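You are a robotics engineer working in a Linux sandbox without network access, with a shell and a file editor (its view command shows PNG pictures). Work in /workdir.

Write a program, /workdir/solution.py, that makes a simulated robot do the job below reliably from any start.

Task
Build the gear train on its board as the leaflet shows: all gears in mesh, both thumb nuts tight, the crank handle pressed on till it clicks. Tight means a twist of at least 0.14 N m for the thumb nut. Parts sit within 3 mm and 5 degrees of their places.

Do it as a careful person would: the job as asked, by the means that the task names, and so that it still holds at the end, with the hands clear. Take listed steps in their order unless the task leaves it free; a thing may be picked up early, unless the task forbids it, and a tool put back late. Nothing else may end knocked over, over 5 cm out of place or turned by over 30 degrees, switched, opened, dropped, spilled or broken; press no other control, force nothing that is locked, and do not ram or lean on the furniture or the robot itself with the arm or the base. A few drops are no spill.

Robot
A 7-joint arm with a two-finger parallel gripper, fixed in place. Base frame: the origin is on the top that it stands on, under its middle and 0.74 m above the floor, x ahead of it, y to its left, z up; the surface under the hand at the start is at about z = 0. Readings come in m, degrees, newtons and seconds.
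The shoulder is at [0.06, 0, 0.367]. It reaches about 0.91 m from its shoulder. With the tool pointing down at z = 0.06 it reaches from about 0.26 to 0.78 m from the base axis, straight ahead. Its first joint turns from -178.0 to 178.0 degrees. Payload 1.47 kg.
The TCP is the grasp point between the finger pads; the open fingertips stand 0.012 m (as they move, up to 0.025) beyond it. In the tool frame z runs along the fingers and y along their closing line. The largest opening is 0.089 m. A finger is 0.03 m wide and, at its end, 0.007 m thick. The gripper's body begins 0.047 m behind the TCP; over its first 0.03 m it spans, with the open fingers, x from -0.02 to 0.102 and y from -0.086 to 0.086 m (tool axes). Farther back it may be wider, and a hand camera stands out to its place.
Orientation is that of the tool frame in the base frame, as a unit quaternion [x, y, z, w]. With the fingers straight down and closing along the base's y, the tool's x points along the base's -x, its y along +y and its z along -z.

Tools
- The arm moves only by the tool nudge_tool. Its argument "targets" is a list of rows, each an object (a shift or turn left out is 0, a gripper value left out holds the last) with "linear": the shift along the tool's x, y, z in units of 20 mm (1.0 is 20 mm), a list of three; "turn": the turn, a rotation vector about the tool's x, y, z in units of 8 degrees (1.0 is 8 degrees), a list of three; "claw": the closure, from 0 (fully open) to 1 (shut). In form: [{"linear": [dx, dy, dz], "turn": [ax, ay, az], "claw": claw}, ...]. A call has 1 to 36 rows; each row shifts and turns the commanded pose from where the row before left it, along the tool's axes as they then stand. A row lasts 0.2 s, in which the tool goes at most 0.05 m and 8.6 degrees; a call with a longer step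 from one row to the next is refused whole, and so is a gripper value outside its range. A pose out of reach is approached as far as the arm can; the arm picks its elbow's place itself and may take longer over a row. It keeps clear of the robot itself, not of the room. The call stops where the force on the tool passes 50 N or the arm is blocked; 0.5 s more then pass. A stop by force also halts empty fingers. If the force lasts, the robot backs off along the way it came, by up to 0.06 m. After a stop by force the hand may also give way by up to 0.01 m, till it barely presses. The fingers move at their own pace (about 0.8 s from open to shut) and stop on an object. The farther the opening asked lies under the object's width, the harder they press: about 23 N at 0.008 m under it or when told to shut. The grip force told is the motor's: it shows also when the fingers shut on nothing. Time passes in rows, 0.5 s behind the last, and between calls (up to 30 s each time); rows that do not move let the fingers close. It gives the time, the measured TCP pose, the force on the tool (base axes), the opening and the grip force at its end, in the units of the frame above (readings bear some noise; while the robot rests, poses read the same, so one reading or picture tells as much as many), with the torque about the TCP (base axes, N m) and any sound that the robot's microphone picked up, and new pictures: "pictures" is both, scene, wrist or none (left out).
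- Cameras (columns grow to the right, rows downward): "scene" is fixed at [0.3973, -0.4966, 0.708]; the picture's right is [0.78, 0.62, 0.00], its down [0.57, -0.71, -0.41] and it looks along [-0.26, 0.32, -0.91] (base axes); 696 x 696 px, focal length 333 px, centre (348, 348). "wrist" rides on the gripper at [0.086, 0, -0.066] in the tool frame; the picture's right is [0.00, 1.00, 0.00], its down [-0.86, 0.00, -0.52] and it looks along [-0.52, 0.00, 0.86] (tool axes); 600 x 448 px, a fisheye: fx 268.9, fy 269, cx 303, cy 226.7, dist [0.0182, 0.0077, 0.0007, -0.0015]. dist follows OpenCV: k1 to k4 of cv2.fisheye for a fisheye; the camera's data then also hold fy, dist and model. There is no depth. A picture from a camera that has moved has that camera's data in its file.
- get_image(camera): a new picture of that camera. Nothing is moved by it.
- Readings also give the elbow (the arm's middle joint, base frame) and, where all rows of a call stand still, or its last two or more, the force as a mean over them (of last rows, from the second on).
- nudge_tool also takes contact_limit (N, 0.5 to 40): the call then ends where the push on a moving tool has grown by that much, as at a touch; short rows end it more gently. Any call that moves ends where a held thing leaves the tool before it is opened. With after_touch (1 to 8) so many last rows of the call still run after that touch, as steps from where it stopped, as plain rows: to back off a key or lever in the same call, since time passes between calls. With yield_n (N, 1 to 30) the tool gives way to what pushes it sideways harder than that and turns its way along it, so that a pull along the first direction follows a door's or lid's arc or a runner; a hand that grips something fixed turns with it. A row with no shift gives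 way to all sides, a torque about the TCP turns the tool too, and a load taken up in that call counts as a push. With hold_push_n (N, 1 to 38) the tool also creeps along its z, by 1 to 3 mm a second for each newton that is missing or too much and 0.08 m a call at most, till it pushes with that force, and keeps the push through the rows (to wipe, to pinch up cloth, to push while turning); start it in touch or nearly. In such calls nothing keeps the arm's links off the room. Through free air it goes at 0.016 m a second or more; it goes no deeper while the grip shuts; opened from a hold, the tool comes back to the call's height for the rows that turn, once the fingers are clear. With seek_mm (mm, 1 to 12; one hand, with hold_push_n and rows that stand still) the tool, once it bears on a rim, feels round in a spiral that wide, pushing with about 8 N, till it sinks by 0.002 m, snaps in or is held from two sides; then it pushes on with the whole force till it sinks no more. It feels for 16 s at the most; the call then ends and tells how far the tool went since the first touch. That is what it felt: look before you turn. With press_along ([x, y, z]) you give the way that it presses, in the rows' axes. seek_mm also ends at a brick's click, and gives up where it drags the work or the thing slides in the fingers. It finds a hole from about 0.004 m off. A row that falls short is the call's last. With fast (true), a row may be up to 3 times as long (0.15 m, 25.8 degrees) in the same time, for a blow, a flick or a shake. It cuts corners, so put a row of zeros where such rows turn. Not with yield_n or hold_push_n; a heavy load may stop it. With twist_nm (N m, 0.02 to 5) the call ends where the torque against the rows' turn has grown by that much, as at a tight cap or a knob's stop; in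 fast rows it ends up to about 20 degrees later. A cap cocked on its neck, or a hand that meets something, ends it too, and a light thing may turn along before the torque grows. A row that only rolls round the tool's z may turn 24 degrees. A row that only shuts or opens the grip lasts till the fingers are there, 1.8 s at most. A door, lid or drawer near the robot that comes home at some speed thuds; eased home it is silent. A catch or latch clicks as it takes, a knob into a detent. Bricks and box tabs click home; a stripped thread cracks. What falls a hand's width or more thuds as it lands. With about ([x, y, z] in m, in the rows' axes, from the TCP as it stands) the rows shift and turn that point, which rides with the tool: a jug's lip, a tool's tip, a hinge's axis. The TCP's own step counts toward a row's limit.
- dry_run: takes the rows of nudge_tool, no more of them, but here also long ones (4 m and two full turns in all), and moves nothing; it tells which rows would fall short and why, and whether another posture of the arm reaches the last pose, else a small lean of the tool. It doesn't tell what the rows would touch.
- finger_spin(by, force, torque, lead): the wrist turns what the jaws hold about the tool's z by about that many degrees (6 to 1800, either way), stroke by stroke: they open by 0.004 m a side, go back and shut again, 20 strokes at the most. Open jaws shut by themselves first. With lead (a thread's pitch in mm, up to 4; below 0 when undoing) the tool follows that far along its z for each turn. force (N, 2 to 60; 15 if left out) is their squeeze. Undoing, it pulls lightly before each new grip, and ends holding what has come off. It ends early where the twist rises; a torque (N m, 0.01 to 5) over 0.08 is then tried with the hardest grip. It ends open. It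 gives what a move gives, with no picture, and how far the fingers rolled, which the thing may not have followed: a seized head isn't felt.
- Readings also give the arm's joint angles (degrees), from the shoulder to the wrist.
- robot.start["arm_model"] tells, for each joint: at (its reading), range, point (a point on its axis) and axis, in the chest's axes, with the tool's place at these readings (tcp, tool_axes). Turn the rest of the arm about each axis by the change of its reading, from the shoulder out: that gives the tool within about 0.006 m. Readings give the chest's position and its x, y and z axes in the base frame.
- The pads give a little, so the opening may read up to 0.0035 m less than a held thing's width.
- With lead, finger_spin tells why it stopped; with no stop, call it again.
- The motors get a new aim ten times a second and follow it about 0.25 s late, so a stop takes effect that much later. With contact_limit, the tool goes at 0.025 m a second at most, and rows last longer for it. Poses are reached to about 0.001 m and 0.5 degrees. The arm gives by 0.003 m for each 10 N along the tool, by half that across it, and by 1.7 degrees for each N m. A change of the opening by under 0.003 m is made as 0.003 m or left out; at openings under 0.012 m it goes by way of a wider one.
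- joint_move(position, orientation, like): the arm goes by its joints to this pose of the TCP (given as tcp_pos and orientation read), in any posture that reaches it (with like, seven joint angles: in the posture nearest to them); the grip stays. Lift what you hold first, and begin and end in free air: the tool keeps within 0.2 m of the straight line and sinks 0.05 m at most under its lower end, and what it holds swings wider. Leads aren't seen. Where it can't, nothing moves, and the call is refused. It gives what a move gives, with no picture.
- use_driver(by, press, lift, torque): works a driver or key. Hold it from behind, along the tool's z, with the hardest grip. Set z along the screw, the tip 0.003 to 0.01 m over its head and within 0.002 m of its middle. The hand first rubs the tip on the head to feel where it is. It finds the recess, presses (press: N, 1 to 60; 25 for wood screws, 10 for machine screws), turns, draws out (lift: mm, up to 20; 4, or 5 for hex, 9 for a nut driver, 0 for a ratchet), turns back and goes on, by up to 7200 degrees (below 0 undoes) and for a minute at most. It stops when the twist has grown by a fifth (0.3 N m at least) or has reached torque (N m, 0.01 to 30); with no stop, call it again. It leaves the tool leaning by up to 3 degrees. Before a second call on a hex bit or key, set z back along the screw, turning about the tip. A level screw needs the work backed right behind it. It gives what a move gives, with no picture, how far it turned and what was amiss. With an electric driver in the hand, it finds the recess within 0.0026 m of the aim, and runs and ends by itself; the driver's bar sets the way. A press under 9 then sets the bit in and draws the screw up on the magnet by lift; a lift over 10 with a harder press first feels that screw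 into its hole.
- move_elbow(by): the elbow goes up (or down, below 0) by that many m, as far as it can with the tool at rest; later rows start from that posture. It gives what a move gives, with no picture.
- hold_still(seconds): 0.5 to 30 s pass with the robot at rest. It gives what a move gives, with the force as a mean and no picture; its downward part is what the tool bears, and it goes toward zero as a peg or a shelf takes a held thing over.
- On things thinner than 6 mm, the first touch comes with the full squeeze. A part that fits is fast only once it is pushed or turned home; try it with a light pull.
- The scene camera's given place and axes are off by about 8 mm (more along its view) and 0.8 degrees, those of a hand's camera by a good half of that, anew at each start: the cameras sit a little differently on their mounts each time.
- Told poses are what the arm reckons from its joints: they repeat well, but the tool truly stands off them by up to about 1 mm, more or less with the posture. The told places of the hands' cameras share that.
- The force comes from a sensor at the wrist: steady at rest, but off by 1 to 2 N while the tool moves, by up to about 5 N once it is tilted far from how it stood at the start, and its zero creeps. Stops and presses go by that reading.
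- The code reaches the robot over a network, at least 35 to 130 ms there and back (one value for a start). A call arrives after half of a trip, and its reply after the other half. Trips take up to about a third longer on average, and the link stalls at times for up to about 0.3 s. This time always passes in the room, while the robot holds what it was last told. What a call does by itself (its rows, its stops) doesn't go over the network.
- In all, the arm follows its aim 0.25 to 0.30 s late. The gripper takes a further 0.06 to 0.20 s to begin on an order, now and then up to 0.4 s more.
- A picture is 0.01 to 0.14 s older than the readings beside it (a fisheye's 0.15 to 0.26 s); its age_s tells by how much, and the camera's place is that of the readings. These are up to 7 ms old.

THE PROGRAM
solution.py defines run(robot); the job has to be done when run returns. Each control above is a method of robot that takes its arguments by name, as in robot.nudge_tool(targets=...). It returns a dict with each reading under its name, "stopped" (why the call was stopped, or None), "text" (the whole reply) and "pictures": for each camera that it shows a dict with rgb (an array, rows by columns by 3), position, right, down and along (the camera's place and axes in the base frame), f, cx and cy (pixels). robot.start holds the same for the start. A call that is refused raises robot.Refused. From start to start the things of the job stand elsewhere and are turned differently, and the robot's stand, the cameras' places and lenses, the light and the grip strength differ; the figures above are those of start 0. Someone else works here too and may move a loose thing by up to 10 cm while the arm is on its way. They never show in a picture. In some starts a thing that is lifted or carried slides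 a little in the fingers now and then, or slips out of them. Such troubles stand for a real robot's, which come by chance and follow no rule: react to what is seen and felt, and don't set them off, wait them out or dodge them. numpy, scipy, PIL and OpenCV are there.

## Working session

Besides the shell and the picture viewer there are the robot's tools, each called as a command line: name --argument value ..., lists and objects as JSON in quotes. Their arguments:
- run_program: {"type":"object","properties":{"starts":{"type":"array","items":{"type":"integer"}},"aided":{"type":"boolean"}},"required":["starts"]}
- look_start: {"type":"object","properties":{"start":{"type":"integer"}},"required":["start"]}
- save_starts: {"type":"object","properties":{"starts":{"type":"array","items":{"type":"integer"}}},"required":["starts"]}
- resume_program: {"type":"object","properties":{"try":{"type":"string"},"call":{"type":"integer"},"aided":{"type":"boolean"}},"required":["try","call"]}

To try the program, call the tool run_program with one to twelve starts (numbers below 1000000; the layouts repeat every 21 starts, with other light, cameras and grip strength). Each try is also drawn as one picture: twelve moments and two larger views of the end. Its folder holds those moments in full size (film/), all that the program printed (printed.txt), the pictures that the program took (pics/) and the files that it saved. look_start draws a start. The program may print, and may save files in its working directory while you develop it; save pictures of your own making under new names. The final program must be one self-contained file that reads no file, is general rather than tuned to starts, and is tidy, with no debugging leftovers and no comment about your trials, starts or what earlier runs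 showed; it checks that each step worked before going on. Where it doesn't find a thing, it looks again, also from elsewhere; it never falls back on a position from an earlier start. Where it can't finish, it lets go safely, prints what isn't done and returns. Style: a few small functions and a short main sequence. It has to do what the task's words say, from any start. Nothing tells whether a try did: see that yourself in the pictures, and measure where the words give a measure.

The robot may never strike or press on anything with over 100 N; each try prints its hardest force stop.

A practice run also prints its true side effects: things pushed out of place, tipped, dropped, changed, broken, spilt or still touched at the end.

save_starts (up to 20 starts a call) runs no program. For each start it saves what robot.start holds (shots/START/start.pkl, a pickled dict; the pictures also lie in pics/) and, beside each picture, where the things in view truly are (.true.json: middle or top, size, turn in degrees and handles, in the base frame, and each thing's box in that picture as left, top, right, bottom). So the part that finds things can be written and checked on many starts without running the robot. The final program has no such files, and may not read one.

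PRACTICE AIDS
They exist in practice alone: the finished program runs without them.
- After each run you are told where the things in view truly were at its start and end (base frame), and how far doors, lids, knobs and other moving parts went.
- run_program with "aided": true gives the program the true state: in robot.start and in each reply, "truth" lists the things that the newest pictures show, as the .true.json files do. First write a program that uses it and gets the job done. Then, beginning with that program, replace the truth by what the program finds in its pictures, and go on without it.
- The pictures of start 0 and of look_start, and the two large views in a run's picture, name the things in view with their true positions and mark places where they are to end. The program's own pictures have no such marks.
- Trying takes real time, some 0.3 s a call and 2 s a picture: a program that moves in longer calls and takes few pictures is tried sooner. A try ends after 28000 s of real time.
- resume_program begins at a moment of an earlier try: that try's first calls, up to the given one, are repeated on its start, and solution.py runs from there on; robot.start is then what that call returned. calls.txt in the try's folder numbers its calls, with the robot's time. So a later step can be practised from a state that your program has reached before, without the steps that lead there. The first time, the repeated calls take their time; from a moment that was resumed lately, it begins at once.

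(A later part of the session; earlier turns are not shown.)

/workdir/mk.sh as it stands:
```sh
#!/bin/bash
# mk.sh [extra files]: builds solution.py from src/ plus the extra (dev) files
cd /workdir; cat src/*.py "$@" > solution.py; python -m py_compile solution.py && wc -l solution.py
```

```bash
cd /workdir && awk '/STEP handle None 0/,0' runs/047_start148/log.txt | grep -v "\->" | cut -c1-300 | head -90; grep -n "joint_move" runs/047_start148/calls.txt runs/046_start148/calls.txt; grep -n -A12 "def unwind" src/d_arm.py
```

```text
STEP handle None 0 t 1086.9
  located crank 0 score 0.82 share 0.78 [ 682.44 -151.65   10.48] -77.58032655958816
    pressing cost 3.189095255329038
  located handle 1 score 0.82 share 0.78 [561.87 -62.75   8.5 ] 139.00551229230115
    elbow [ 16.  26. -24. 134. -64.   5. -80.] [ 16.  26. -24. 134. -64.   5. -80.] [-0.19  0.03 -0.82]
    hole 0 0.39982918
    grasp cost 78 (25, -35, 17)
    gripped t 1118.9 p [570.4 -71.4  30.7] e [-0.19 -0.69 -0.16] [-0.1 -0.  -0.1] F [0.8, -0.1, -0.6] T [0.05, 0.14, 0.03] w 16.8 28.2 q [-9, 52, -5, 90, 18, 62, 19] | mean force: [0.72, -0.15, -0.53]
    lowered to 1.3, left 0.6 t 1129.4 p [ 494.7 -147.5   27.6] e [ 0.73 -0.82  0.4 ] [ 0.2 -0.1  0. ] F [0.9, 0.0, 0.0] T [0.0, 0.07, 0.01] w 16.8 27.8 q [-18, 43, -10, 143, 152, 73, -176] | 
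    elbow [ -52.   51.   53.  106.  123.  -48. -134.] [ -38.   42.   31.  102.  146.  -39. -151.] [ 0.34 -0.38 -0.44]
  located handle 0 score 0.72 share 0.89 [ 517.26 -147.97   12.85] 0.0
    hole 25.7 0.99927765
    grasp cost 1 (0, 3, 17)
    elbow [ -37.   58.   34.   86.  141.  -48. -154.] [ -34.   56.   27.   85.  149.  -46. -160.] [ 0.93 -0.77 -0.73]
    gripped t 1147.9 p [ 517.2 -148.3   36.7] e [ 1.05 -0.53 -0.47] [ 0.2  0.1 -0.4] F [0.8, -0.4, -0.1] T [0.06, 0.11, 0.01] w 16.8 27.9 q [-36, 60, 32, 86, 141, -46, -155] | mean force: [0.69, -0.47, -0.22]
  unwind [ -36.7   58.2   32.8   86.   141.4  -47.4 -154.9] True
  cannot would fall short: row 6, 7, 8, 9 (row 6: joint 7 at its end (1 is at the shoulder); short by 0.049 m and 1.0 degrees; another posture of the arm reaches the last pose)
Setback: the way is barred
    t 1152.7 p [366.2  48.4 290.4] e [ 0.    0.11 -0.4 ] [-0.2  0.1 -0.1] F [0.9, -0.4, -0.5] T [0.06, 0.13, 0.0] w 16.8 27.7 q [-70, 28, 99, 125, 148, -64, -144] | mean force: [0.54, -0.35, -0.08]
  unwind [ -70.5   28.2   99.1  124.8  148.5  -63.8 -144.1] True
    elbow [ -42.   65.   53.   90.  121.  -57. -136.] [ -23.   54.   19.   85.  158.  -45. -161.] [ 0.77 -1.12 -0.26]
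    lowered to -0.3, left 1.0 t 1165.2 p [530.7 -99.2  37.4] e [ 0.92 -0.96 -1.23] [ 0.   0.2 -0.3] F [0.8, -0.5, -0.2] T [0.07, 0.13, 0.01] w 16.8 27.8 q [-28, 58, 28, 85, 145, -45, -152] | 
STEP handle None 1 t 1168.0
  unwind [ -31.2   56.5   33.3   86.9  142.1  -48.  -149.3] True
  located crank 0 score 0.83 share 0.76 [ 682.32 -151.35   10.48] -77.79146987137474
    pressing cost 3.9695927510627884
  located handle 0 score 0.72 share 0.81 [530.13 -98.9   12.85] 0.0
    hole 25.7 0.99714226
    grasp cost 1 (0, -3, 17)
    gripped t 1199.0 p [529.7 -99.2  37.1] e [-0.05 -0.09 -0.32] [ 0.1 -0.1 -0.1] F [0.6, 0.1, -0.3] T [-0.01, 0.1, 0.01] w 16.8 28.1 q [-6, 35, -6, 124, 8, 21, -3] | mean force: [0.67, -0.06, -0.27]
    in hand [0.73 0.58 0.64 0.65 0.55 0.54 0.54 0.13] [0.24 0.01 0.1 ] [ 0.04  0.18 -0.08] 
    crank 0.87 [ 0.29  0.28 -0.02] 
    lowered to 13.8, left -0.3 t 1211.2 p [ 685.8 -167.3   50.7] e [ 0.1  -0.01 -0.  ] [ 0.2 -0.2  0.1] F [0.7, -0.1, -0.4] T [0.02, 0.11, 0.01] w 16.8 28.4 q [-17, 57, 3, 77, -4, 46, -56] | 
    lowered to 15.8, left -2.3 t 1211.2 p [ 685.8 -167.3   50.7] e [ 0.1  -0.01 -0.  ] [ 0.2 -0.2  0.1] F [0.7, -0.1, -0.4] T [0.02, 0.11, 0.01] w 16.8 28.4 q [-17, 57, 3, 77, -4, 46, -56] | 
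    lowered to 11.8, left -0.4 t 1212.2 p [ 685.7 -167.3   48.6] e [ 0.03 -0.08  0.39] [ 0.2 -0.2  0.1] F [0.9, -0.3, -0.5] T [0.05, 0.14, 0.01] w 16.8 27.6 q [-17, 58, 3, 77, -4, 46, -56] | 
  located crank with handle 0 score 0.82 share 0.83 [ 682.18 -151.29   17.78] -78.2966333985762
    pressing cost 4.0791078685053215
    HEARD 'snap' t 1234.7 p [ 691.5 -169.2   59.4] e [3.28 5.66 7.06] [-0.7  0.3 -0. ] F [-3.4, 0.7, 20.5] T [0.05, 0.28, 0.0] w 0.0 22.1 q [-17, 56, 3, 78, -4, 45, -54] | heard: snap
    pressed 24 t 1234.7 p [ 691.5 -169.2   59.4] e [  3.35   5.73 -14.94] [-0.7  0.3 -0. ] F [-3.4, 0.7, 20.5] T [0.05, 0.28, 0.0] w 0.0 22.1 q [-17, 56, 3, 78, -4, 45, -54] | heard: snap
STEP crank with handle 0 0 t 1237.5
    board 0.58 [-0.55  0.   -0.13]
  inspected pinion share 0.63 [-0.04  0.08  0.14] yaw 60.1 
  located crank with handle 0 score 0.83 share 0.82 [ 682.32 -151.54   17.77] -77.87616862461046
    grasp cost 12 (0, -65, 25)
    gripped t 1263.1 p [ 680.  -139.8   27. ] e [0.23 0.06 0.76] [-0.3 -0.   0.3] F [0.8, -0.1, -0.3] T [0.01, 0.14, 0.0] w 24.6 28.0 q [-5, 58, -10, 80, 13, 42, 58] | mean force: [0.81, -0.1, -0.35]
    in hand [0.64 0.51 0.37 0.21 0.21 0.25 0.17 0.19] [ 0.51 -0.4   0.12] [-0.13  0.28 -0.25] 
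    board 0.78 [-0.32  0.32  0.26]
    lowered to 71.5, left 5.7 t 1278.4 p [250.8 116.8 104.4] e [0. 0. 0.] [0. 0. 0.] F [0.8, -0.3, -0.4] T [0.05, 0.14, 0.0] w 24.6 27.7 q [21, -12, 15, 178, 10, 14, -108] | stopped in row 7: the force on the tool changed by as much as was asked; the commanded pose now lies on the row's line, as far
    in hand [0.66 0.55 0.42 0.23 0.19 0.17 0.16 0.28] [ 0.17 -0.07  0.11] [-0.16 -0.12  0.5 ] 
    board 0.77 [-0.43  0.14  0.21]
    lowered to 71.5, left 6.1 t 1287.9 p [251.4 116.  104.9] e [-0.  0.  0.] [0. 0. 0.] F [0.5, -0.1, 0.2] T [0.04, 0.15, 0.01] w 24.6 28.0 q [22, -12, 13, 178, 11, 15, -111] | stopped in row 8: the force on the tool changed by as much as was asked; the commanded pose now lies on the row's line, as 
    felt t 1291.8 p [250.5 116.3  95.8] e [-0.  0.  0.] [0. 0. 0.] F [0.8, -0.1, 0.5] T [0.05, 0.13, 0.01] w 24.6 28.2 q [22, -9, 14, 178, 11, 11, -111] | mean force: [0.24, 0.03, 1.95] / the tool went since the first touch: [-0.0008, 0.0, -0.009] / stopped in row 3: it sank and bears again, or is h
    lowered to 72.0, left -3.5 t 1291.8 p [250.5 116.3  95.8] e [-0.  0.  0.] [0. 0. 0.] F [0.8, -0.1, 0.5] T [0.05, 0.13, 0.01] w 24.6 28.2 q [22, -9, 14, 178, 11, 11, -111] | mean force: [0.24, 0.03, 1.95] / the tool went since the first touch: [-0.0008, 0.0, -0.009] / stopped in row 3: it sank an
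    lowered to 68.0, left 0.5 t 1292.6 p [250.6 116.4  95.8] e [-0.    0.14 -0.54] [0. 0. 0.] F [0.8, -0.3, -0.1] T [0.05, 0.14, 0.01] w 24.6 27.8 q [22, -9, 14, 178, 11, 11, -111] | 
    twisted t 1293.4 p [250.6 116.4  95.8] e [ 0.    0.14 -0.54] [ 0.   0.  -0.1] F [0.8, -0.2, -0.2] T [0.04, 0.15, 0.01] w 24.6 28.1 q [22, -9, 14, 178, 11, 11, -111] | 
    elbow [ 11. -39.  31. 174.  24.  49. -27.] [ 15. -38.  26. 174.  20.  48. -24.] [0.27 0.02 0.19]
    board 0.63 [-0.62 -0.31  0.05]
  inspected crank with handle share 0.54 [ 0.04 -0.03  0.77] yaw 178.5 
STEP pointer 4 0 t 1302.0
    board 0.54 [ 0.44 -0.14 -0.32]
  inspected output gear share 0.76 [-0.1  -0.    0.17] yaw -0.3 
  located pointer 0 score 0.77 share 0.73 [ 806.46 -256.39    4.77] 79.64286813434819
    grasp cost 260 None
    grasp cost 56 (25, -1, 49)
    gripped t 1322.8 p [ 804.5 -255.9   29.3] e [ 0.21  0.27 -0.47] [0.2 0.1 0.4] F [0.8, 0.0, -0.2] T [0.0, 0.1, -0.01] w 48.0 27.6 q [-18, 79, -2, 49, 3, 27, 1] | mean force: [0.87, -0.02, -0.21]
    lowered to -0.3, left 0.5 t 1331.4 p [ 514.7 -136.3   29.5] e [0.27 0.1  0.07] [0.1 0.2 0.2] F [1.0, -0.1, 0.3] T [0.02, 0.13, 0.01] w 48.0 27.7 q [-26, 39, 7, 141, -2, -24, -10] | 
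  located pointer 0 score 0.78 share 0.85 [ 516.89 -136.56    4.79] 89.75048293601827
    grasp cost 11 (0, 108, 25)
    gripped t 1349.3 p [ 517.  -148.3   25.5] e [-0.41  0.57  0.63] [-0.2 -0.2 -0.1] F [1.0, -0.1, -0.2] T [0.02, 0.15, 0.01] w 24.6 27.7 q [-38, 39, 17, 123, -29, 22, -87] | mean force: [0.9, -0.08, -0.27]
    in hand [0.79 0.7  0.61 0.63 0.6  0.65 0.58 0.64] [0.1  0.52 0.16] [-0.1  -0.12  0.46] 
    board 0.69 [-0.4  -0.13 -0.14]
    lowered to 71.5, left 0.2 t 1362.4 p [399.3 -31.9  97.4] e [0.62 0.16 0.08] [ 0.  0. -0.] F [0.9, -0.1, -0.4] T [0.02, 0.14, 0.01] w 24.6 27.7 q [-11, 8, 5, 155, -3, 17, 42] | 
    lowered to 71.5, left -0.9 t 1363.2 p [399.3 -31.9  96.3] e [0.62 0.16 0.95] [ 0.  0. -0.] F [1.0, -0.1, -0.5] T [0.01, 0.15, 0.01] w 24.6 27.8 q [-11, 8, 5, 155, -3, 16, 42] | 
    lowered to 67.5, left 0.6 t 1364.6 p [399.8 -32.   93.8] e [ 1.05 -0.12  0.33] [ 0.  0. -0.] F [0.6, 0.0, 2.1] T [0.04, 0.18, 0.0] w 24.6 28.2 q [-11, 9, 5, 155, -3, 16, 42] | 
    twisted t 1365.5 p [399.7 -32.   93.8] e [ 0.98 -0.05  0.33] [0.  0.  0.2] F [0.9, 0.0, 2.1] T [0.04, 0.16, 0.01] w 24.6 27.7 q [-11, 9, 5, 155, -3, 16, 42] | 
    board 0.55 [-0.03 -0.26 -0.45]
  inspected pointer share 0.89 [-0.04 -0.    0.4 ] yaw -0.1 
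The gear train is built.
runs/047_start148/calls.txt:618:618 1178.3 s joint_move
runs/046_start148/calls.txt:598:598 1146.6 s joint_move
145:    def unwind(self, pose):
146-        """Goes to a pose by the joints, into the usual posture."""
147-        with contextlib.suppress(self.robot.Refused):
148-            self.read(self.robot.joint_move(position=(pose[:3, 3] / 1000).tolist(), like=usual(pose).tolist(),
149-                                            orientation=Rotation.from_matrix(pose[:3, :3]).as_quat().tolist()))
150-            self.goal = self.pose if self.reply["stopped"] else pose
151-
152-
```

```bash
cd /workdir && md5sum solution.py final_046.py
```

```text
9596ccf998b22c0f51ccbc0162c69a7f  solution.py
9596ccf998b22c0f51ccbc0162c69a7f  final_046.py
```

run_program --starts '[157,158,159,160,161,162,163,164,165,166,167,168]'

```text
start 157: the program ran to its end; ended at 1377 s after 739 calls; force stops 0; side effects: none; picture: runs/048_start157/film.png
truly, at the start (base frame, m): drive pinion middle [0.366, -0.17, 0.029], turned -129.0 degrees; double gear middle [0.382, 0.124, 0.011], turned 103.0 degrees; double gear middle [0.19, 0.0, 0.011], turned -34.0 degrees; double gear middle [0.182, 0.205, 0.011], turned -99.0 degrees; output gear middle [0.343, -0.004, 0.012], turned 74.0 degrees; short spacer middle [0.389, -0.267, 0.006], turned 24.0 degrees; short spacer middle [0.33, -0.459, 0.006], turned 11.0 degrees; medium spacer middle [0.318, -0.221, 0.012], turned -178.0 degrees; medium spacer middle [0.107, -0.34, 0.012], turned -64.0 degrees; long spacer middle [0.07, -0.423, 0.017], turned -125.0 degrees; bridge bar middle [0.074, -0.231, 0.005], turned 64.0 degrees; hand crank middle [0.144, -0.6, 0.011], turned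 -68.0 degrees; output pointer middle [0.31, -0.577, 0.005], turned -129.0 degrees; thumb nut middle [0.314, -0.349, 0.007], turned 131.0 degrees; thumb nut middle [0.355, -0.697, 0.007], turned -8.0 degrees; crank handle middle [0.293, -0.423, 0.009], turned 85.0 degrees
truly, at the end (base frame, m): drive pinion middle [0.21, -0.145, 0.05], turned -149.0 degrees; double gear middle [0.21, -0.197, 0.032], turned 10.0 degrees; double gear middle [0.21, -0.25, 0.043], turned -113.0 degrees; double gear middle [0.21, -0.303, 0.055], turned 166.0 degrees; output gear middle [0.21, -0.355, 0.067], turned -30.0 degrees; bridge bar middle [0.21, -0.25, 0.071], turned 90.0 degrees; hand crank middle [0.21, -0.133, 0.079], turned 89.0 degrees; output pointer middle [0.21, -0.367, 0.073], turned -90.0 degrees; thumb nut middle [0.21, -0.197, 0.084], turned 98.0 degrees; thumb nut middle [0.21, -0.303, 0.084], turned -20.0 degrees; crank handle middle [0.211, -0.116, 0.091], turned -1.0 degrees; gear train leaflet middle [0.524, -0.275, 0.133], turned -90.0 degrees
The gear train is built.

start 158: the program ran to its end; ended at 1471 s after 818 calls; force stops 0; side effects: none; picture: runs/048_start158/film.png
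truly, at the start (base frame, m): drive pinion middle [0.316, 0.017, 0.029], turned -10.0 degrees; double gear middle [0.392, 0.142, 0.011], turned 96.0 degrees; double gear middle [0.192, 0.114, 0.011], turned 176.0 degrees; double gear middle [0.323, 0.277, 0.011], turned -47.0 degrees; output gear middle [0.405, -0.133, 0.012], turned 141.0 degrees; short spacer middle [0.36, -0.62, 0.006], turned -144.0 degrees; short spacer middle [0.08, -0.277, 0.006], turned 154.0 degrees; medium spacer middle [0.335, -0.246, 0.012], turned 45.0 degrees; medium spacer middle [0.345, -0.417, 0.012], turned 27.0 degrees; long spacer middle [0.417, -0.642, 0.017], turned 142.0 degrees; bridge bar middle [0.423, -0.269, 0.005], turned 68.0 degrees; hand crank middle [0.313, -0.719, 0.011], turned 126.0 degrees; output pointer middle [0.222, -0.624, 0.005], turned -154.0 degrees; thumb nut middle [0.15, -0.544, 0.007], turned -156.0 degrees; thumb nut middle [0.235, -0.463, 0.007], turned -101.0 degrees; crank handle middle [0.372, -0.469, 0.009], turned -14.0 degrees
truly, at the end (base frame, m): drive pinion middle [0.26, -0.094, 0.05], turned -30.0 degrees; double gear middle [0.26, -0.147, 0.032], turned 11.0 degrees; double gear middle [0.26, -0.2, 0.043], turned 68.0 degrees; double gear middle [0.26, -0.252, 0.055], turned -136.0 degrees; output gear middle [0.26, -0.305, 0.067], turned 150.0 degrees; medium spacer middle [0.26, -0.147, 0.055], turned -15.0 degrees; bridge bar middle [0.26, -0.2, 0.071], turned 90.0 degrees; hand crank middle [0.26, -0.082, 0.079], turned 90.0 degrees; output pointer middle [0.26, -0.317, 0.073], turned -90.0 degrees; thumb nut middle [0.26, -0.253, 0.084], turned -83.0 degrees; thumb nut middle [0.26, -0.147, 0.084], turned -82.0 degrees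; crank handle middle [0.26, -0.065, 0.09], turned -89.0 degrees; gear train leaflet middle [0.579, -0.2, 0.133], turned -90.0 degrees
Setback: the green gear is not in the fingers
The gear train is built.

start 159: the program ran to its end; ended at 1387 s after 767 calls; force stops 0; side effects: none; picture: runs/048_start159/film.png
truly, at the start (base frame, m): drive pinion middle [0.111, -0.311, 0.029], turned 13.0 degrees; double gear middle [0.391, 0.303, 0.011], turned 151.0 degrees; double gear middle [0.183, 0.062, 0.011], turned -45.0 degrees; double gear middle [0.25, 0.265, 0.011], turned -116.0 degrees; output gear middle [0.404, 0.078, 0.012], turned 102.0 degrees; short spacer middle [0.212, -0.573, 0.006], turned -2.0 degrees; short spacer middle [0.272, -0.453, 0.006], turned 41.0 degrees; medium spacer middle [0.429, -0.673, 0.012], turned -31.0 degrees; medium spacer middle [0.159, -0.303, 0.012], turned -172.0 degrees; long spacer middle [0.559, -0.418, 0.017], turned -120.0 degrees; bridge bar middle [0.393, -0.111, 0.005], turned -10.0 degrees; hand crank middle [0.337, -0.524, 0.011], turned -57.0 degrees; output pointer middle [0.338, -0.716, 0.005], turned 16.0 degrees; thumb nut middle [0.199, -0.466, 0.007], turned 51.0 degrees; thumb nut middle [0.031, -0.507, 0.007], turned 158.0 degrees; crank handle middle [0.52, -0.473, 0.009], turned -99.0 degrees
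truly, at the end (base frame, m): drive pinion middle [0.26, -0.095, 0.05], turned 90.0 degrees; double gear middle [0.26, -0.147, 0.032], turned 72.0 degrees; double gear middle [0.26, -0.2, 0.043], turned -113.0 degrees; double gear middle [0.26, -0.253, 0.055], turned 105.0 degrees; output gear middle [0.26, -0.305, 0.067], turned 30.0 degrees; medium spacer middle [0.26, -0.147, 0.055], turned -60.0 degrees; bridge bar middle [0.26, -0.2, 0.071], turned -90.0 degrees; hand crank middle [0.26, -0.082, 0.079], turned 90.0 degrees; output pointer middle [0.26, -0.317, 0.073], turned -90.0 degrees; thumb nut middle [0.26, -0.147, 0.084], turned 99.0 degrees; thumb nut middle [0.26, -0.253, 0.084], turned -142.0 degrees; crank handle middle [0.26, -0.065, 0.09], turned -168.0 degrees; gear train leaflet middle [0.575, -0.167, 0.133], turned -91.0 degrees
Setback: the short spacer is no longer where it was
The gear train is built.

start 160: the program ran to its end; ended at 1309 s after 714 calls; force stops 0; side effects: none; picture: runs/048_start160/film.png
truly, at the start (base frame, m): drive pinion middle [0.434, 0.038, 0.029], turned -174.0 degrees; double gear middle [0.373, 0.193, 0.011], turned -159.0 degrees; double gear middle [0.17, 0.056, 0.011], turned -22.0 degrees; double gear middle [0.172, 0.21, 0.011], turned 128.0 degrees; output gear middle [0.391, -0.167, 0.012], turned 6.0 degrees; short spacer middle [0.424, -0.498, 0.006], turned -157.0 degrees; short spacer middle [0.064, -0.479, 0.006], turned -80.0 degrees; medium spacer middle [0.212, -0.693, 0.012], turned -116.0 degrees; medium spacer middle [0.189, -0.603, 0.012], turned -172.0 degrees; long spacer middle [0.364, -0.246, 0.017], turned -113.0 degrees; bridge bar middle [0.064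, -0.333, 0.005], turned -41.0 degrees; hand crank middle [0.38, -0.697, 0.011], turned -149.0 degrees; output pointer middle [0.304, -0.45, 0.005], turned -95.0 degrees; thumb nut middle [0.24, -0.548, 0.007], turned 106.0 degrees; thumb nut middle [0.41, -0.302, 0.007], turned -107.0 degrees; crank handle middle [0.395, -0.405, 0.009], turned 152.0 degrees
truly, at the end (base frame, m): drive pinion middle [0.26, -0.094, 0.05], turned 150.0 degrees; double gear middle [0.26, -0.147, 0.032], turned 132.0 degrees; double gear middle [0.26, -0.2, 0.043], turned -113.0 degrees; double gear middle [0.26, -0.253, 0.055], turned 45.0 degrees; output gear middle [0.26, -0.305, 0.067], turned -30.0 degrees; medium spacer middle [0.26, -0.148, 0.055], turned -55.0 degrees; bridge bar middle [0.26, -0.2, 0.071], turned -90.0 degrees; hand crank middle [0.26, -0.082, 0.079], turned 90.0 degrees; output pointer middle [0.26, -0.317, 0.073], turned -90.0 degrees; thumb nut middle [0.26, -0.253, 0.084], turned 157.0 degrees; thumb nut middle [0.26, -0.147, 0.084], turned -25.0 degrees; crank handle middle [0.26, -0.065, 0.09], turned -45.0 degrees; gear train leaflet middle [0.574, -0.214, 0.133], turned -92.0 degrees
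The gear train is built.

start 161: the program ran to its end; ended at 1411 s after 770 calls; force stops 0; side effects: none; picture: runs/048_start161/film.png
truly, at the start (base frame, m): drive pinion middle [0.42, -0.05, 0.029], turned 40.0 degrees; double gear middle [0.435, 0.291, 0.011], turned -68.0 degrees; double gear middle [0.169, 0.131, 0.011], turned -7.0 degrees; double gear middle [0.218, 0.3, 0.011], turned 17.0 degrees; output gear middle [0.393, 0.101, 0.012], turned 170.0 degrees; short spacer middle [0.127, -0.554, 0.006], turned 150.0 degrees; short spacer middle [0.229, -0.384, 0.006], turned 89.0 degrees; medium spacer middle [0.419, -0.159, 0.012], turned -33.0 degrees; medium spacer middle [0.364, -0.395, 0.012], turned 77.0 degrees; long spacer middle [0.098, -0.46, 0.017], turned 34.0 degrees; bridge bar middle [0.408, -0.267, 0.005], turned 48.0 degrees; hand crank middle [0.08, -0.137, 0.011], turned -178.0 degrees; output pointer middle [0.461, -0.417, 0.005], turned 19.0 degrees; thumb nut middle [0.424, -0.514, 0.007], turned -60.0 degrees; thumb nut middle [0.274, -0.684, 0.007], turned -166.0 degrees; crank handle middle [0.262, -0.43, 0.009], turned -62.0 degrees
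truly, at the end (base frame, m): drive pinion middle [0.26, -0.045, 0.05], turned 31.0 degrees; double gear middle [0.26, -0.097, 0.032], turned -169.0 degrees; double gear middle [0.26, -0.15, 0.043], turned -112.0 degrees; double gear middle [0.26, -0.202, 0.055], turned -75.0 degrees; output gear middle [0.26, -0.255, 0.067], turned 149.0 degrees; medium spacer middle [0.26, -0.097, 0.055], turned 108.0 degrees; bridge bar middle [0.26, -0.15, 0.071], turned -90.0 degrees; hand crank middle [0.26, -0.033, 0.079], turned 91.0 degrees; output pointer middle [0.26, -0.267, 0.073], turned -90.0 degrees; thumb nut middle [0.26, -0.097, 0.084], turned -22.0 degrees; thumb nut middle [0.26, -0.203, 0.084], turned -140.0 degrees; crank handle middle [0.26, -0.015, 0.09], turned -167.0 degrees; gear train leaflet middle [0.579, -0.15, 0.133], turned -90.0 degrees
Setback: the output gear has slid in the fingers
The gear train is built.

start 162: the program ran to its end; ended at 1532 s after 817 calls; force stops 0; side effects: none; picture: runs/048_start162/film.png
truly, at the start (base frame, m): drive pinion middle [0.489, 0.214, 0.029], turned 179.0 degrees; double gear middle [0.34, 0.334, 0.011], turned 50.0 degrees; double gear middle [0.262, 0.187, 0.011], turned -29.0 degrees; double gear middle [0.142, 0.332, 0.011], turned -23.0 degrees; output gear middle [0.399, -0.054, 0.012], turned 71.0 degrees; short spacer middle [0.546, -0.373, 0.006], turned 169.0 degrees; short spacer middle [0.278, -0.46, 0.006], turned 145.0 degrees; medium spacer middle [0.424, -0.134, 0.012], turned 99.0 degrees; medium spacer middle [0.181, -0.309, 0.012], turned 9.0 degrees; long spacer middle [0.317, -0.489, 0.017], turned 178.0 degrees; bridge bar middle [0.375, -0.339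, 0.005], turned 96.0 degrees; hand crank middle [0.083, -0.159, 0.011], turned -75.0 degrees; output pointer middle [0.204, -0.414, 0.005], turned 158.0 degrees; thumb nut middle [0.243, -0.319, 0.007], turned 149.0 degrees; thumb nut middle [0.475, -0.365, 0.007], turned -70.0 degrees; crank handle middle [0.358, -0.172, 0.009], turned 159.0 degrees
truly, at the end (base frame, m): drive pinion middle [0.26, 0.006, 0.05], turned 151.0 degrees; double gear middle [0.26, -0.047, 0.032], turned -47.0 degrees; double gear middle [0.26, -0.1, 0.043], turned -114.0 degrees; double gear middle [0.26, -0.153, 0.055], turned -133.0 degrees; output gear middle [0.26, -0.205, 0.067], turned 29.0 degrees; medium spacer middle [0.26, -0.047, 0.055], turned 145.0 degrees; bridge bar middle [0.26, -0.1, 0.071], turned 90.0 degrees; hand crank middle [0.26, 0.018, 0.079], turned 91.0 degrees; output pointer middle [0.26, -0.217, 0.073], turned -90.0 degrees; thumb nut middle [0.26, -0.047, 0.084], turned -142.0 degrees; thumb nut middle [0.26, -0.153, 0.084], turned -22.0 degrees; crank handle middle [0.26, 0.035, 0.09], turned -39.0 degrees; gear train leaflet middle [0.579, -0.1, 0.133], turned -90.0 degrees
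Setback: the long spacer is not in the fingers
Setback: the long spacer is no longer where it was
The gear train is built.

start 163: the program ran to its end; ended at 1305 s after 708 calls; force stops 0; side effects: none; picture: runs/048_start163/film.png
truly, at the start (base frame, m): drive pinion middle [0.345, -0.371, 0.029], turned -53.0 degrees; double gear middle [0.465, 0.29, 0.011], turned -71.0 degrees; double gear middle [0.311, 0.182, 0.011], turned 160.0 degrees; double gear middle [0.276, 0.307, 0.011], turned -68.0 degrees; output gear middle [0.387, 0.019, 0.012], turned 28.0 degrees; short spacer middle [0.382, -0.501, 0.006], turned -27.0 degrees; short spacer middle [0.2, -0.564, 0.006], turned -103.0 degrees; medium spacer middle [0.328, -0.456, 0.012], turned -107.0 degrees; medium spacer middle [0.259, -0.601, 0.012], turned -25.0 degrees; long spacer middle [0.272, -0.437, 0.017], turned 139.0 degrees; bridge bar middle [0.396, -0.169, 0.005], turned 39.0 degrees; hand crank middle [0.257, -0.377, 0.011], turned 92.0 degrees; output pointer middle [0.203, -0.507, 0.005], turned 71.0 degrees; thumb nut middle [0.15, -0.193, 0.007], turned 180.0 degrees; thumb nut middle [0.529, -0.426, 0.007], turned 103.0 degrees; crank handle middle [0.153, -0.447, 0.009], turned -130.0 degrees
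truly, at the end (base frame, m): drive pinion middle [0.26, -0.045, 0.05], turned -30.0 degrees; double gear middle [0.26, -0.097, 0.032], turned -168.0 degrees; double gear middle [0.26, -0.15, 0.043], turned 7.0 degrees; double gear middle [0.26, -0.203, 0.055], turned 165.0 degrees; output gear middle [0.26, -0.255, 0.067], turned -30.0 degrees; medium spacer middle [0.26, -0.097, 0.055], turned 35.0 degrees; bridge bar middle [0.26, -0.15, 0.071], turned -90.0 degrees; hand crank middle [0.26, -0.033, 0.079], turned 90.0 degrees; output pointer middle [0.26, -0.267, 0.073], turned -90.0 degrees; thumb nut middle [0.26, -0.097, 0.084], turned -143.0 degrees; thumb nut middle [0.26, -0.203, 0.084], turned 158.0 degrees; crank handle middle [0.26, -0.016, 0.09], turned 147.0 degrees; gear train leaflet middle [0.579, -0.15, 0.133], turned -90.0 degrees
The gear train is built.

start 164: the program ran to its end; ended at 1450 s after 819 calls; force stops 0; side effects: none; picture: runs/048_start164/film.png
truly, at the start (base frame, m): drive pinion middle [0.386, -0.12, 0.029], turned -164.0 degrees; double gear middle [0.387, 0.335, 0.011], turned -19.0 degrees; double gear middle [0.118, -0.168, 0.011], turned -84.0 degrees; double gear middle [0.187, 0.192, 0.011], turned 159.0 degrees; output gear middle [0.382, 0.108, 0.012], turned 35.0 degrees; short spacer middle [0.341, -0.524, 0.006], turned 54.0 degrees; short spacer middle [0.174, -0.382, 0.006], turned -97.0 degrees; medium spacer middle [0.301, -0.37, 0.012], turned 13.0 degrees; medium spacer middle [0.462, -0.564, 0.012], turned 31.0 degrees; long spacer middle [0.347, -0.409, 0.017], turned 2.0 degrees; bridge bar middle [0.4, -0.312, 0.005], turned 150.0 degrees; hand crank middle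 [0.394, -0.208, 0.011], turned 3.0 degrees; output pointer middle [0.344, -0.652, 0.005], turned 157.0 degrees; thumb nut middle [0.291, -0.532, 0.007], turned 47.0 degrees; thumb nut middle [0.293, -0.458, 0.007], turned -9.0 degrees; crank handle middle [0.11, -0.347, 0.009], turned 137.0 degrees
truly, at the end (base frame, m): drive pinion middle [0.26, -0.044, 0.05], turned 94.0 degrees; double gear middle [0.26, -0.097, 0.032], turned -63.0 degrees; double gear middle [0.26, -0.15, 0.043], turned -70.0 degrees; double gear middle [0.26, -0.203, 0.055], turned 51.0 degrees; output gear middle [0.26, -0.255, 0.067], turned -31.0 degrees; medium spacer middle [0.26, -0.097, 0.055], turned 77.0 degrees; bridge bar middle [0.26, -0.15, 0.071], turned 90.0 degrees; hand crank middle [0.26, -0.032, 0.079], turned 92.0 degrees; output pointer middle [0.26, -0.267, 0.073], turned -90.0 degrees; thumb nut middle [0.26, -0.203, 0.084], turned 98.0 degrees; thumb nut middle [0.26, -0.097, 0.084], turned 37.0 degrees; crank handle middle [0.259, -0.016, 0.091], turned -177.0 degrees; gear train leaflet middle [0.58, -0.134, 0.133], turned -90.0 degrees
Setback: the red gear does not go onto its shaft
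Setback: the output gear has slid in the fingers
Setback: the pointer does not go onto its shaft
The gear train is built.

start 165: the program ran to its end; ended at 1438 s after 775 calls; force stops 0; side effects: none; picture: runs/048_start165/film.png
truly, at the start (base frame, m): drive pinion middle [0.573, -0.055, 0.029], turned 100.0 degrees; double gear middle [0.085, 0.4, 0.011], turned -19.0 degrees; double gear middle [0.19, 0.142, 0.011], turned -9.0 degrees; double gear middle [0.27, 0.272, 0.011], turned 118.0 degrees; output gear middle [0.469, 0.045, 0.012], turned -27.0 degrees; short spacer middle [0.712, -0.252, 0.006], turned 4.0 degrees; short spacer middle [0.422, -0.261, 0.006], turned -59.0 degrees; medium spacer middle [0.592, -0.194, 0.012], turned 179.0 degrees; medium spacer middle [0.352, -0.305, 0.012], turned 98.0 degrees; long spacer middle [0.615, -0.263, 0.017], turned -176.0 degrees; bridge bar middle [0.318, -0.078, 0.005], turned -35.0 degrees; hand crank middle [0.732, -0.185, 0.011], turned -90.0 degrees; output pointer middle [0.762, -0.334, 0.005], turned -81.0 degrees; thumb nut middle [0.64, -0.317, 0.007], turned -179.0 degrees; thumb nut middle [0.656, -0.425, 0.007], turned 172.0 degrees; crank handle middle [0.371, -0.158, 0.009], turned -120.0 degrees
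truly, at the end (base frame, m): drive pinion middle [0.321, 0.046, 0.05], turned 135.0 degrees; double gear middle [0.359, 0.009, 0.032], turned -123.0 degrees; double gear middle [0.396, -0.028, 0.043], turned -68.0 degrees; double gear middle [0.433, -0.066, 0.055], turned 30.0 degrees; output gear middle [0.471, -0.103, 0.067], turned -45.0 degrees; bridge bar middle [0.396, -0.028, 0.071], turned -45.0 degrees; hand crank middle [0.313, 0.055, 0.079], turned 135.0 degrees; output pointer middle [0.479, -0.111, 0.073], turned -46.0 degrees; thumb nut middle [0.359, 0.009, 0.084], turned -158.0 degrees; thumb nut middle [0.433, -0.066, 0.084], turned -157.0 degrees; crank handle middle [0.301, 0.067, 0.09], turned -149.0 degrees; gear train leaflet middle [0.601, 0.173, 0.133], turned -48.0 degrees
Setback: something is in the way of the bridge bar
Setback: something is in the way of the bridge bar
The gear train is built.

start 166: the program ran to its end; ended at 1300 s after 704 calls; force stops 0; side effects: none; picture: runs/048_start166/film.png
truly, at the start (base frame, m): drive pinion middle [0.367, -0.183, 0.029], turned -150.0 degrees; double gear middle [0.451, 0.145, 0.011], turned 178.0 degrees; double gear middle [0.2, 0.022, 0.011], turned -26.0 degrees; double gear middle [0.235, 0.216, 0.011], turned -37.0 degrees; output gear middle [0.332, 0.048, 0.012], turned -169.0 degrees; short spacer middle [0.38, -0.467, 0.006], turned -30.0 degrees; short spacer middle [0.319, -0.373, 0.006], turned 47.0 degrees; medium spacer middle [0.37, -0.311, 0.012], turned 107.0 degrees; medium spacer middle [0.32, -0.692, 0.012], turned -86.0 degrees; long spacer middle [0.202, -0.772, 0.017], turned -128.0 degrees; bridge bar middle [0.283, -0.492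, 0.005], turned -117.0 degrees; hand crank middle [0.397, -0.615, 0.011], turned 24.0 degrees; output pointer middle [0.106, -0.677, 0.005], turned 163.0 degrees; thumb nut middle [0.207, -0.517, 0.007], turned -115.0 degrees; thumb nut middle [0.126, -0.457, 0.007], turned -164.0 degrees; crank handle middle [0.165, -0.569, 0.009], turned -111.0 degrees
truly, at the end (base frame, m): drive pinion middle [0.21, -0.145, 0.05], turned -89.0 degrees; double gear middle [0.21, -0.197, 0.032], turned 71.0 degrees; double gear middle [0.21, -0.25, 0.043], turned -112.0 degrees; double gear middle [0.21, -0.302, 0.055], turned -135.0 degrees; output gear middle [0.21, -0.355, 0.067], turned 90.0 degrees; bridge bar middle [0.21, -0.25, 0.071], turned -90.0 degrees; hand crank middle [0.21, -0.133, 0.079], turned 91.0 degrees; output pointer middle [0.21, -0.367, 0.073], turned -90.0 degrees; thumb nut middle [0.21, -0.303, 0.084], turned -142.0 degrees; thumb nut middle [0.21, -0.197, 0.084], turned -82.0 degrees; crank handle middle [0.21, -0.115, 0.09], turned -165.0 degrees; gear train leaflet middle [0.513, -0.214, 0.133], turned -92.0 degrees
The gear train is built.

start 167: the program ran to its end; ended at 1322 s after 717 calls; force stops 0; side effects: none; picture: runs/048_start167/film.png
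truly, at the start (base frame, m): drive pinion middle [0.47, 0.096, 0.029], turned 14.0 degrees; double gear middle [0.18, 0.513, 0.011], turned 109.0 degrees; double gear middle [0.02, 0.285, 0.011], turned 4.0 degrees; double gear middle [0.017, 0.508, 0.011], turned 136.0 degrees; output gear middle [0.151, 0.331, 0.012], turned -52.0 degrees; short spacer middle [0.499, -0.071, 0.006], turned -82.0 degrees; short spacer middle [0.226, -0.034, 0.006], turned -39.0 degrees; medium spacer middle [0.412, -0.172, 0.012], turned 158.0 degrees; medium spacer middle [0.391, -0.212, 0.012], turned -144.0 degrees; long spacer middle [0.422, -0.049, 0.017], turned -171.0 degrees; bridge bar middle [0.305, 0.255, 0.005], turned 98.0 degrees; hand crank middle [0.646, 0.026, 0.011], turned 171.0 degrees; output pointer middle [0.625, -0.172, 0.005], turned 14.0 degrees; thumb nut middle [0.582, -0.022, 0.007], turned 17.0 degrees; thumb nut middle [0.447, -0.003, 0.007], turned 65.0 degrees; crank handle middle [0.361, -0.133, 0.009], turned 104.0 degrees
truly, at the end (base frame, m): drive pinion middle [0.18, 0.188, 0.05], turned 16.0 degrees; double gear middle [0.217, 0.15, 0.032], turned 117.0 degrees; double gear middle [0.255, 0.113, 0.043], turned -67.0 degrees; double gear middle [0.292, 0.076, 0.055], turned 89.0 degrees; output gear middle [0.329, 0.038, 0.067], turned -105.0 degrees; short spacer middle [0.254, 0.113, 0.06], turned -22.0 degrees; medium spacer middle [0.217, 0.15, 0.055], turned -69.0 degrees; bridge bar middle [0.254, 0.113, 0.071], turned -45.0 degrees; hand crank middle [0.171, 0.196, 0.079], turned 136.0 degrees; output pointer middle [0.337, 0.03, 0.073], turned -45.0 degrees; thumb nut middle [0.292, 0.076, 0.084], turned 22.0 degrees; thumb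 nut middle [0.217, 0.15, 0.084], turned 83.0 degrees; crank handle middle [0.159, 0.208, 0.09], turned -109.0 degrees; gear train leaflet middle [0.502, 0.312, 0.133], turned -45.0 degrees
The gear train is built.

start 168: the program ran to its end; ended at 1379 s after 720 calls; force stops 0; side effects: none; picture: runs/048_start168/film.png
truly, at the start (base frame, m): drive pinion middle [0.41, 0.069, 0.029], turned -125.0 degrees; double gear middle [0.378, 0.309, 0.011], turned -39.0 degrees; double gear middle [0.175, 0.114, 0.011], turned -62.0 degrees; double gear middle [0.212, 0.346, 0.011], turned -172.0 degrees; output gear middle [0.334, 0.17, 0.012], turned 109.0 degrees; short spacer middle [0.331, -0.346, 0.006], turned -13.0 degrees; short spacer middle [0.418, -0.234, 0.006], turned 90.0 degrees; medium spacer middle [0.326, -0.411, 0.012], turned -156.0 degrees; medium spacer middle [0.36, -0.562, 0.012], turned 124.0 degrees; long spacer middle [0.39, -0.516, 0.017], turned -134.0 degrees; bridge bar middle [0.397, -0.105, 0.005], turned -54.0 degrees; hand crank middle [0.161, -0.638, 0.011], turned -139.0 degrees; output pointer middle [0.408, -0.453, 0.005], turned 87.0 degrees; thumb nut middle [0.191, -0.358, 0.007], turned -17.0 degrees; thumb nut middle [0.344, -0.466, 0.007], turned 66.0 degrees; crank handle middle [0.373, -0.374, 0.009], turned -126.0 degrees
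truly, at the end (base frame, m): drive pinion middle [0.26, -0.045, 0.05], turned -149.0 degrees; double gear middle [0.26, -0.097, 0.032], turned -168.0 degrees; double gear middle [0.26, -0.15, 0.043], turned -173.0 degrees; double gear middle [0.26, -0.203, 0.055], turned 46.0 degrees; output gear middle [0.26, -0.255, 0.067], turned 30.0 degrees; medium spacer middle [0.26, -0.097, 0.055], turned 169.0 degrees; bridge bar middle [0.26, -0.15, 0.071], turned -90.0 degrees; hand crank middle [0.26, -0.032, 0.079], turned 91.0 degrees; output pointer middle [0.26, -0.267, 0.073], turned -90.0 degrees; thumb nut middle [0.26, -0.097, 0.084], turned 38.0 degrees; thumb nut middle [0.26, -0.203, 0.084], turned 98.0 degrees; crank handle middle [0.259, -0.015, 0.09], turned 31.0 degrees; gear train leaflet middle [0.572, -0.147, 0.133], turned -89.0 degrees
The gear train is built.
```

```bash
cd /workdir; ./mk.sh devlog.py
```

```text
1801 solution.py
```

run_program --starts '[164,165]'

```text
start 164: the program ran to its end; ended at 1361 s after 760 calls; force stops 0; side effects: none; picture: runs/049_start164/film.png
truly, at the start (base frame, m): drive pinion middle [0.386, -0.12, 0.029], turned -164.0 degrees; double gear middle [0.387, 0.335, 0.011], turned -19.0 degrees; double gear middle [0.118, -0.168, 0.011], turned -84.0 degrees; double gear middle [0.187, 0.192, 0.011], turned 159.0 degrees; output gear middle [0.382, 0.108, 0.012], turned 35.0 degrees; short spacer middle [0.341, -0.524, 0.006], turned 54.0 degrees; short spacer middle [0.174, -0.382, 0.006], turned -97.0 degrees; medium spacer middle [0.301, -0.37, 0.012], turned 13.0 degrees; medium spacer middle [0.462, -0.564, 0.012], turned 31.0 degrees; long spacer middle [0.347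, -0.409, 0.017], turned 2.0 degrees; bridge bar middle [0.4, -0.312, 0.005], turned 150.0 degrees; hand crank middle [0.394, -0.208, 0.011], turned 3.0 degrees; output pointer middle [0.344, -0.652, 0.005], turned 157.0 degrees; thumb nut middle [0.291, -0.532, 0.007], turned 47.0 degrees; thumb nut middle [0.293, -0.458, 0.007], turned -9.0 degrees; crank handle middle [0.11, -0.347, 0.009], turned 137.0 degrees
truly, at the end (base frame, m): drive pinion middle [0.26, -0.045, 0.05], turned -149.0 degrees; double gear middle [0.26, -0.097, 0.032], turned -109.0 degrees; double gear middle [0.26, -0.15, 0.043], turned -113.0 degrees; double gear middle [0.26, -0.203, 0.055], turned 105.0 degrees; output gear middle [0.26, -0.255, 0.067], turned -30.0 degrees; medium spacer middle [0.26, -0.097, 0.055], turned 76.0 degrees; bridge bar middle [0.26, -0.15, 0.071], turned 90.0 degrees; hand crank middle [0.26, -0.032, 0.079], turned 92.0 degrees; output pointer middle [0.26, -0.267, 0.073], turned -90.0 degrees; thumb nut middle [0.26, -0.203, 0.084], turned 97.0 degrees; thumb nut middle [0.26, -0.097, 0.084], turned 37.0 degrees; crank handle middle [0.259, -0.015, 0.09], turned -178.0 degrees; gear train leaflet middle [0.58, -0.134, 0.133], turned -90.0 degrees
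built 15 | Setback: the pointer is not in the fingers

start 165: the program ran to its end; ended at 1423 s after 761 calls; force stops 1, the hardest at 50 N; side effects: none; picture: runs/049_start165/film.png
truly, at the start (base frame, m): drive pinion middle [0.573, -0.055, 0.029], turned 100.0 degrees; double gear middle [0.085, 0.4, 0.011], turned -19.0 degrees; double gear middle [0.19, 0.142, 0.011], turned -9.0 degrees; double gear middle [0.27, 0.272, 0.011], turned 118.0 degrees; output gear middle [0.469, 0.045, 0.012], turned -27.0 degrees; short spacer middle [0.712, -0.252, 0.006], turned 4.0 degrees; short spacer middle [0.422, -0.261, 0.006], turned -59.0 degrees; medium spacer middle [0.592, -0.194, 0.012], turned 179.0 degrees; medium spacer middle [0.352, -0.305, 0.012], turned 98.0 degrees; long spacer middle [0.615, -0.263, 0.017], turned -176.0 degrees; bridge bar middle [0.318, -0.078, 0.005], turned -35.0 degrees; hand crank middle [0.732, -0.185, 0.011], turned -90.0 degrees; output pointer middle [0.762, -0.334, 0.005], turned -81.0 degrees; thumb nut middle [0.64, -0.317, 0.007], turned -179.0 degrees; thumb nut middle [0.656, -0.425, 0.007], turned 172.0 degrees; crank handle middle [0.371, -0.158, 0.009], turned -120.0 degrees
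truly, at the end (base frame, m): drive pinion middle [0.322, 0.046, 0.05], turned 135.0 degrees; double gear middle [0.359, 0.009, 0.032], turned -123.0 degrees; double gear middle [0.396, -0.028, 0.043], turned -68.0 degrees; double gear middle [0.433, -0.065, 0.055], turned 31.0 degrees; output gear middle [0.47, -0.103, 0.067], turned -46.0 degrees; bridge bar middle [0.396, -0.028, 0.071], turned -45.0 degrees; hand crank middle [0.313, 0.055, 0.079], turned 135.0 degrees; output pointer middle [0.478, -0.111, 0.073], turned -46.0 degrees; thumb nut middle [0.359, 0.009, 0.084], turned -156.0 degrees; thumb nut middle [0.433, -0.066, 0.084], turned -157.0 degrees; crank handle middle [0.301, 0.067, 0.09], turned -148.0 degrees; gear train leaflet middle [0.601, 0.173, 0.133], turned -48.0 degrees
built 15 | Setback: something is in the way of the bridge bar | Setback: something is in the way of the bridge bar
```

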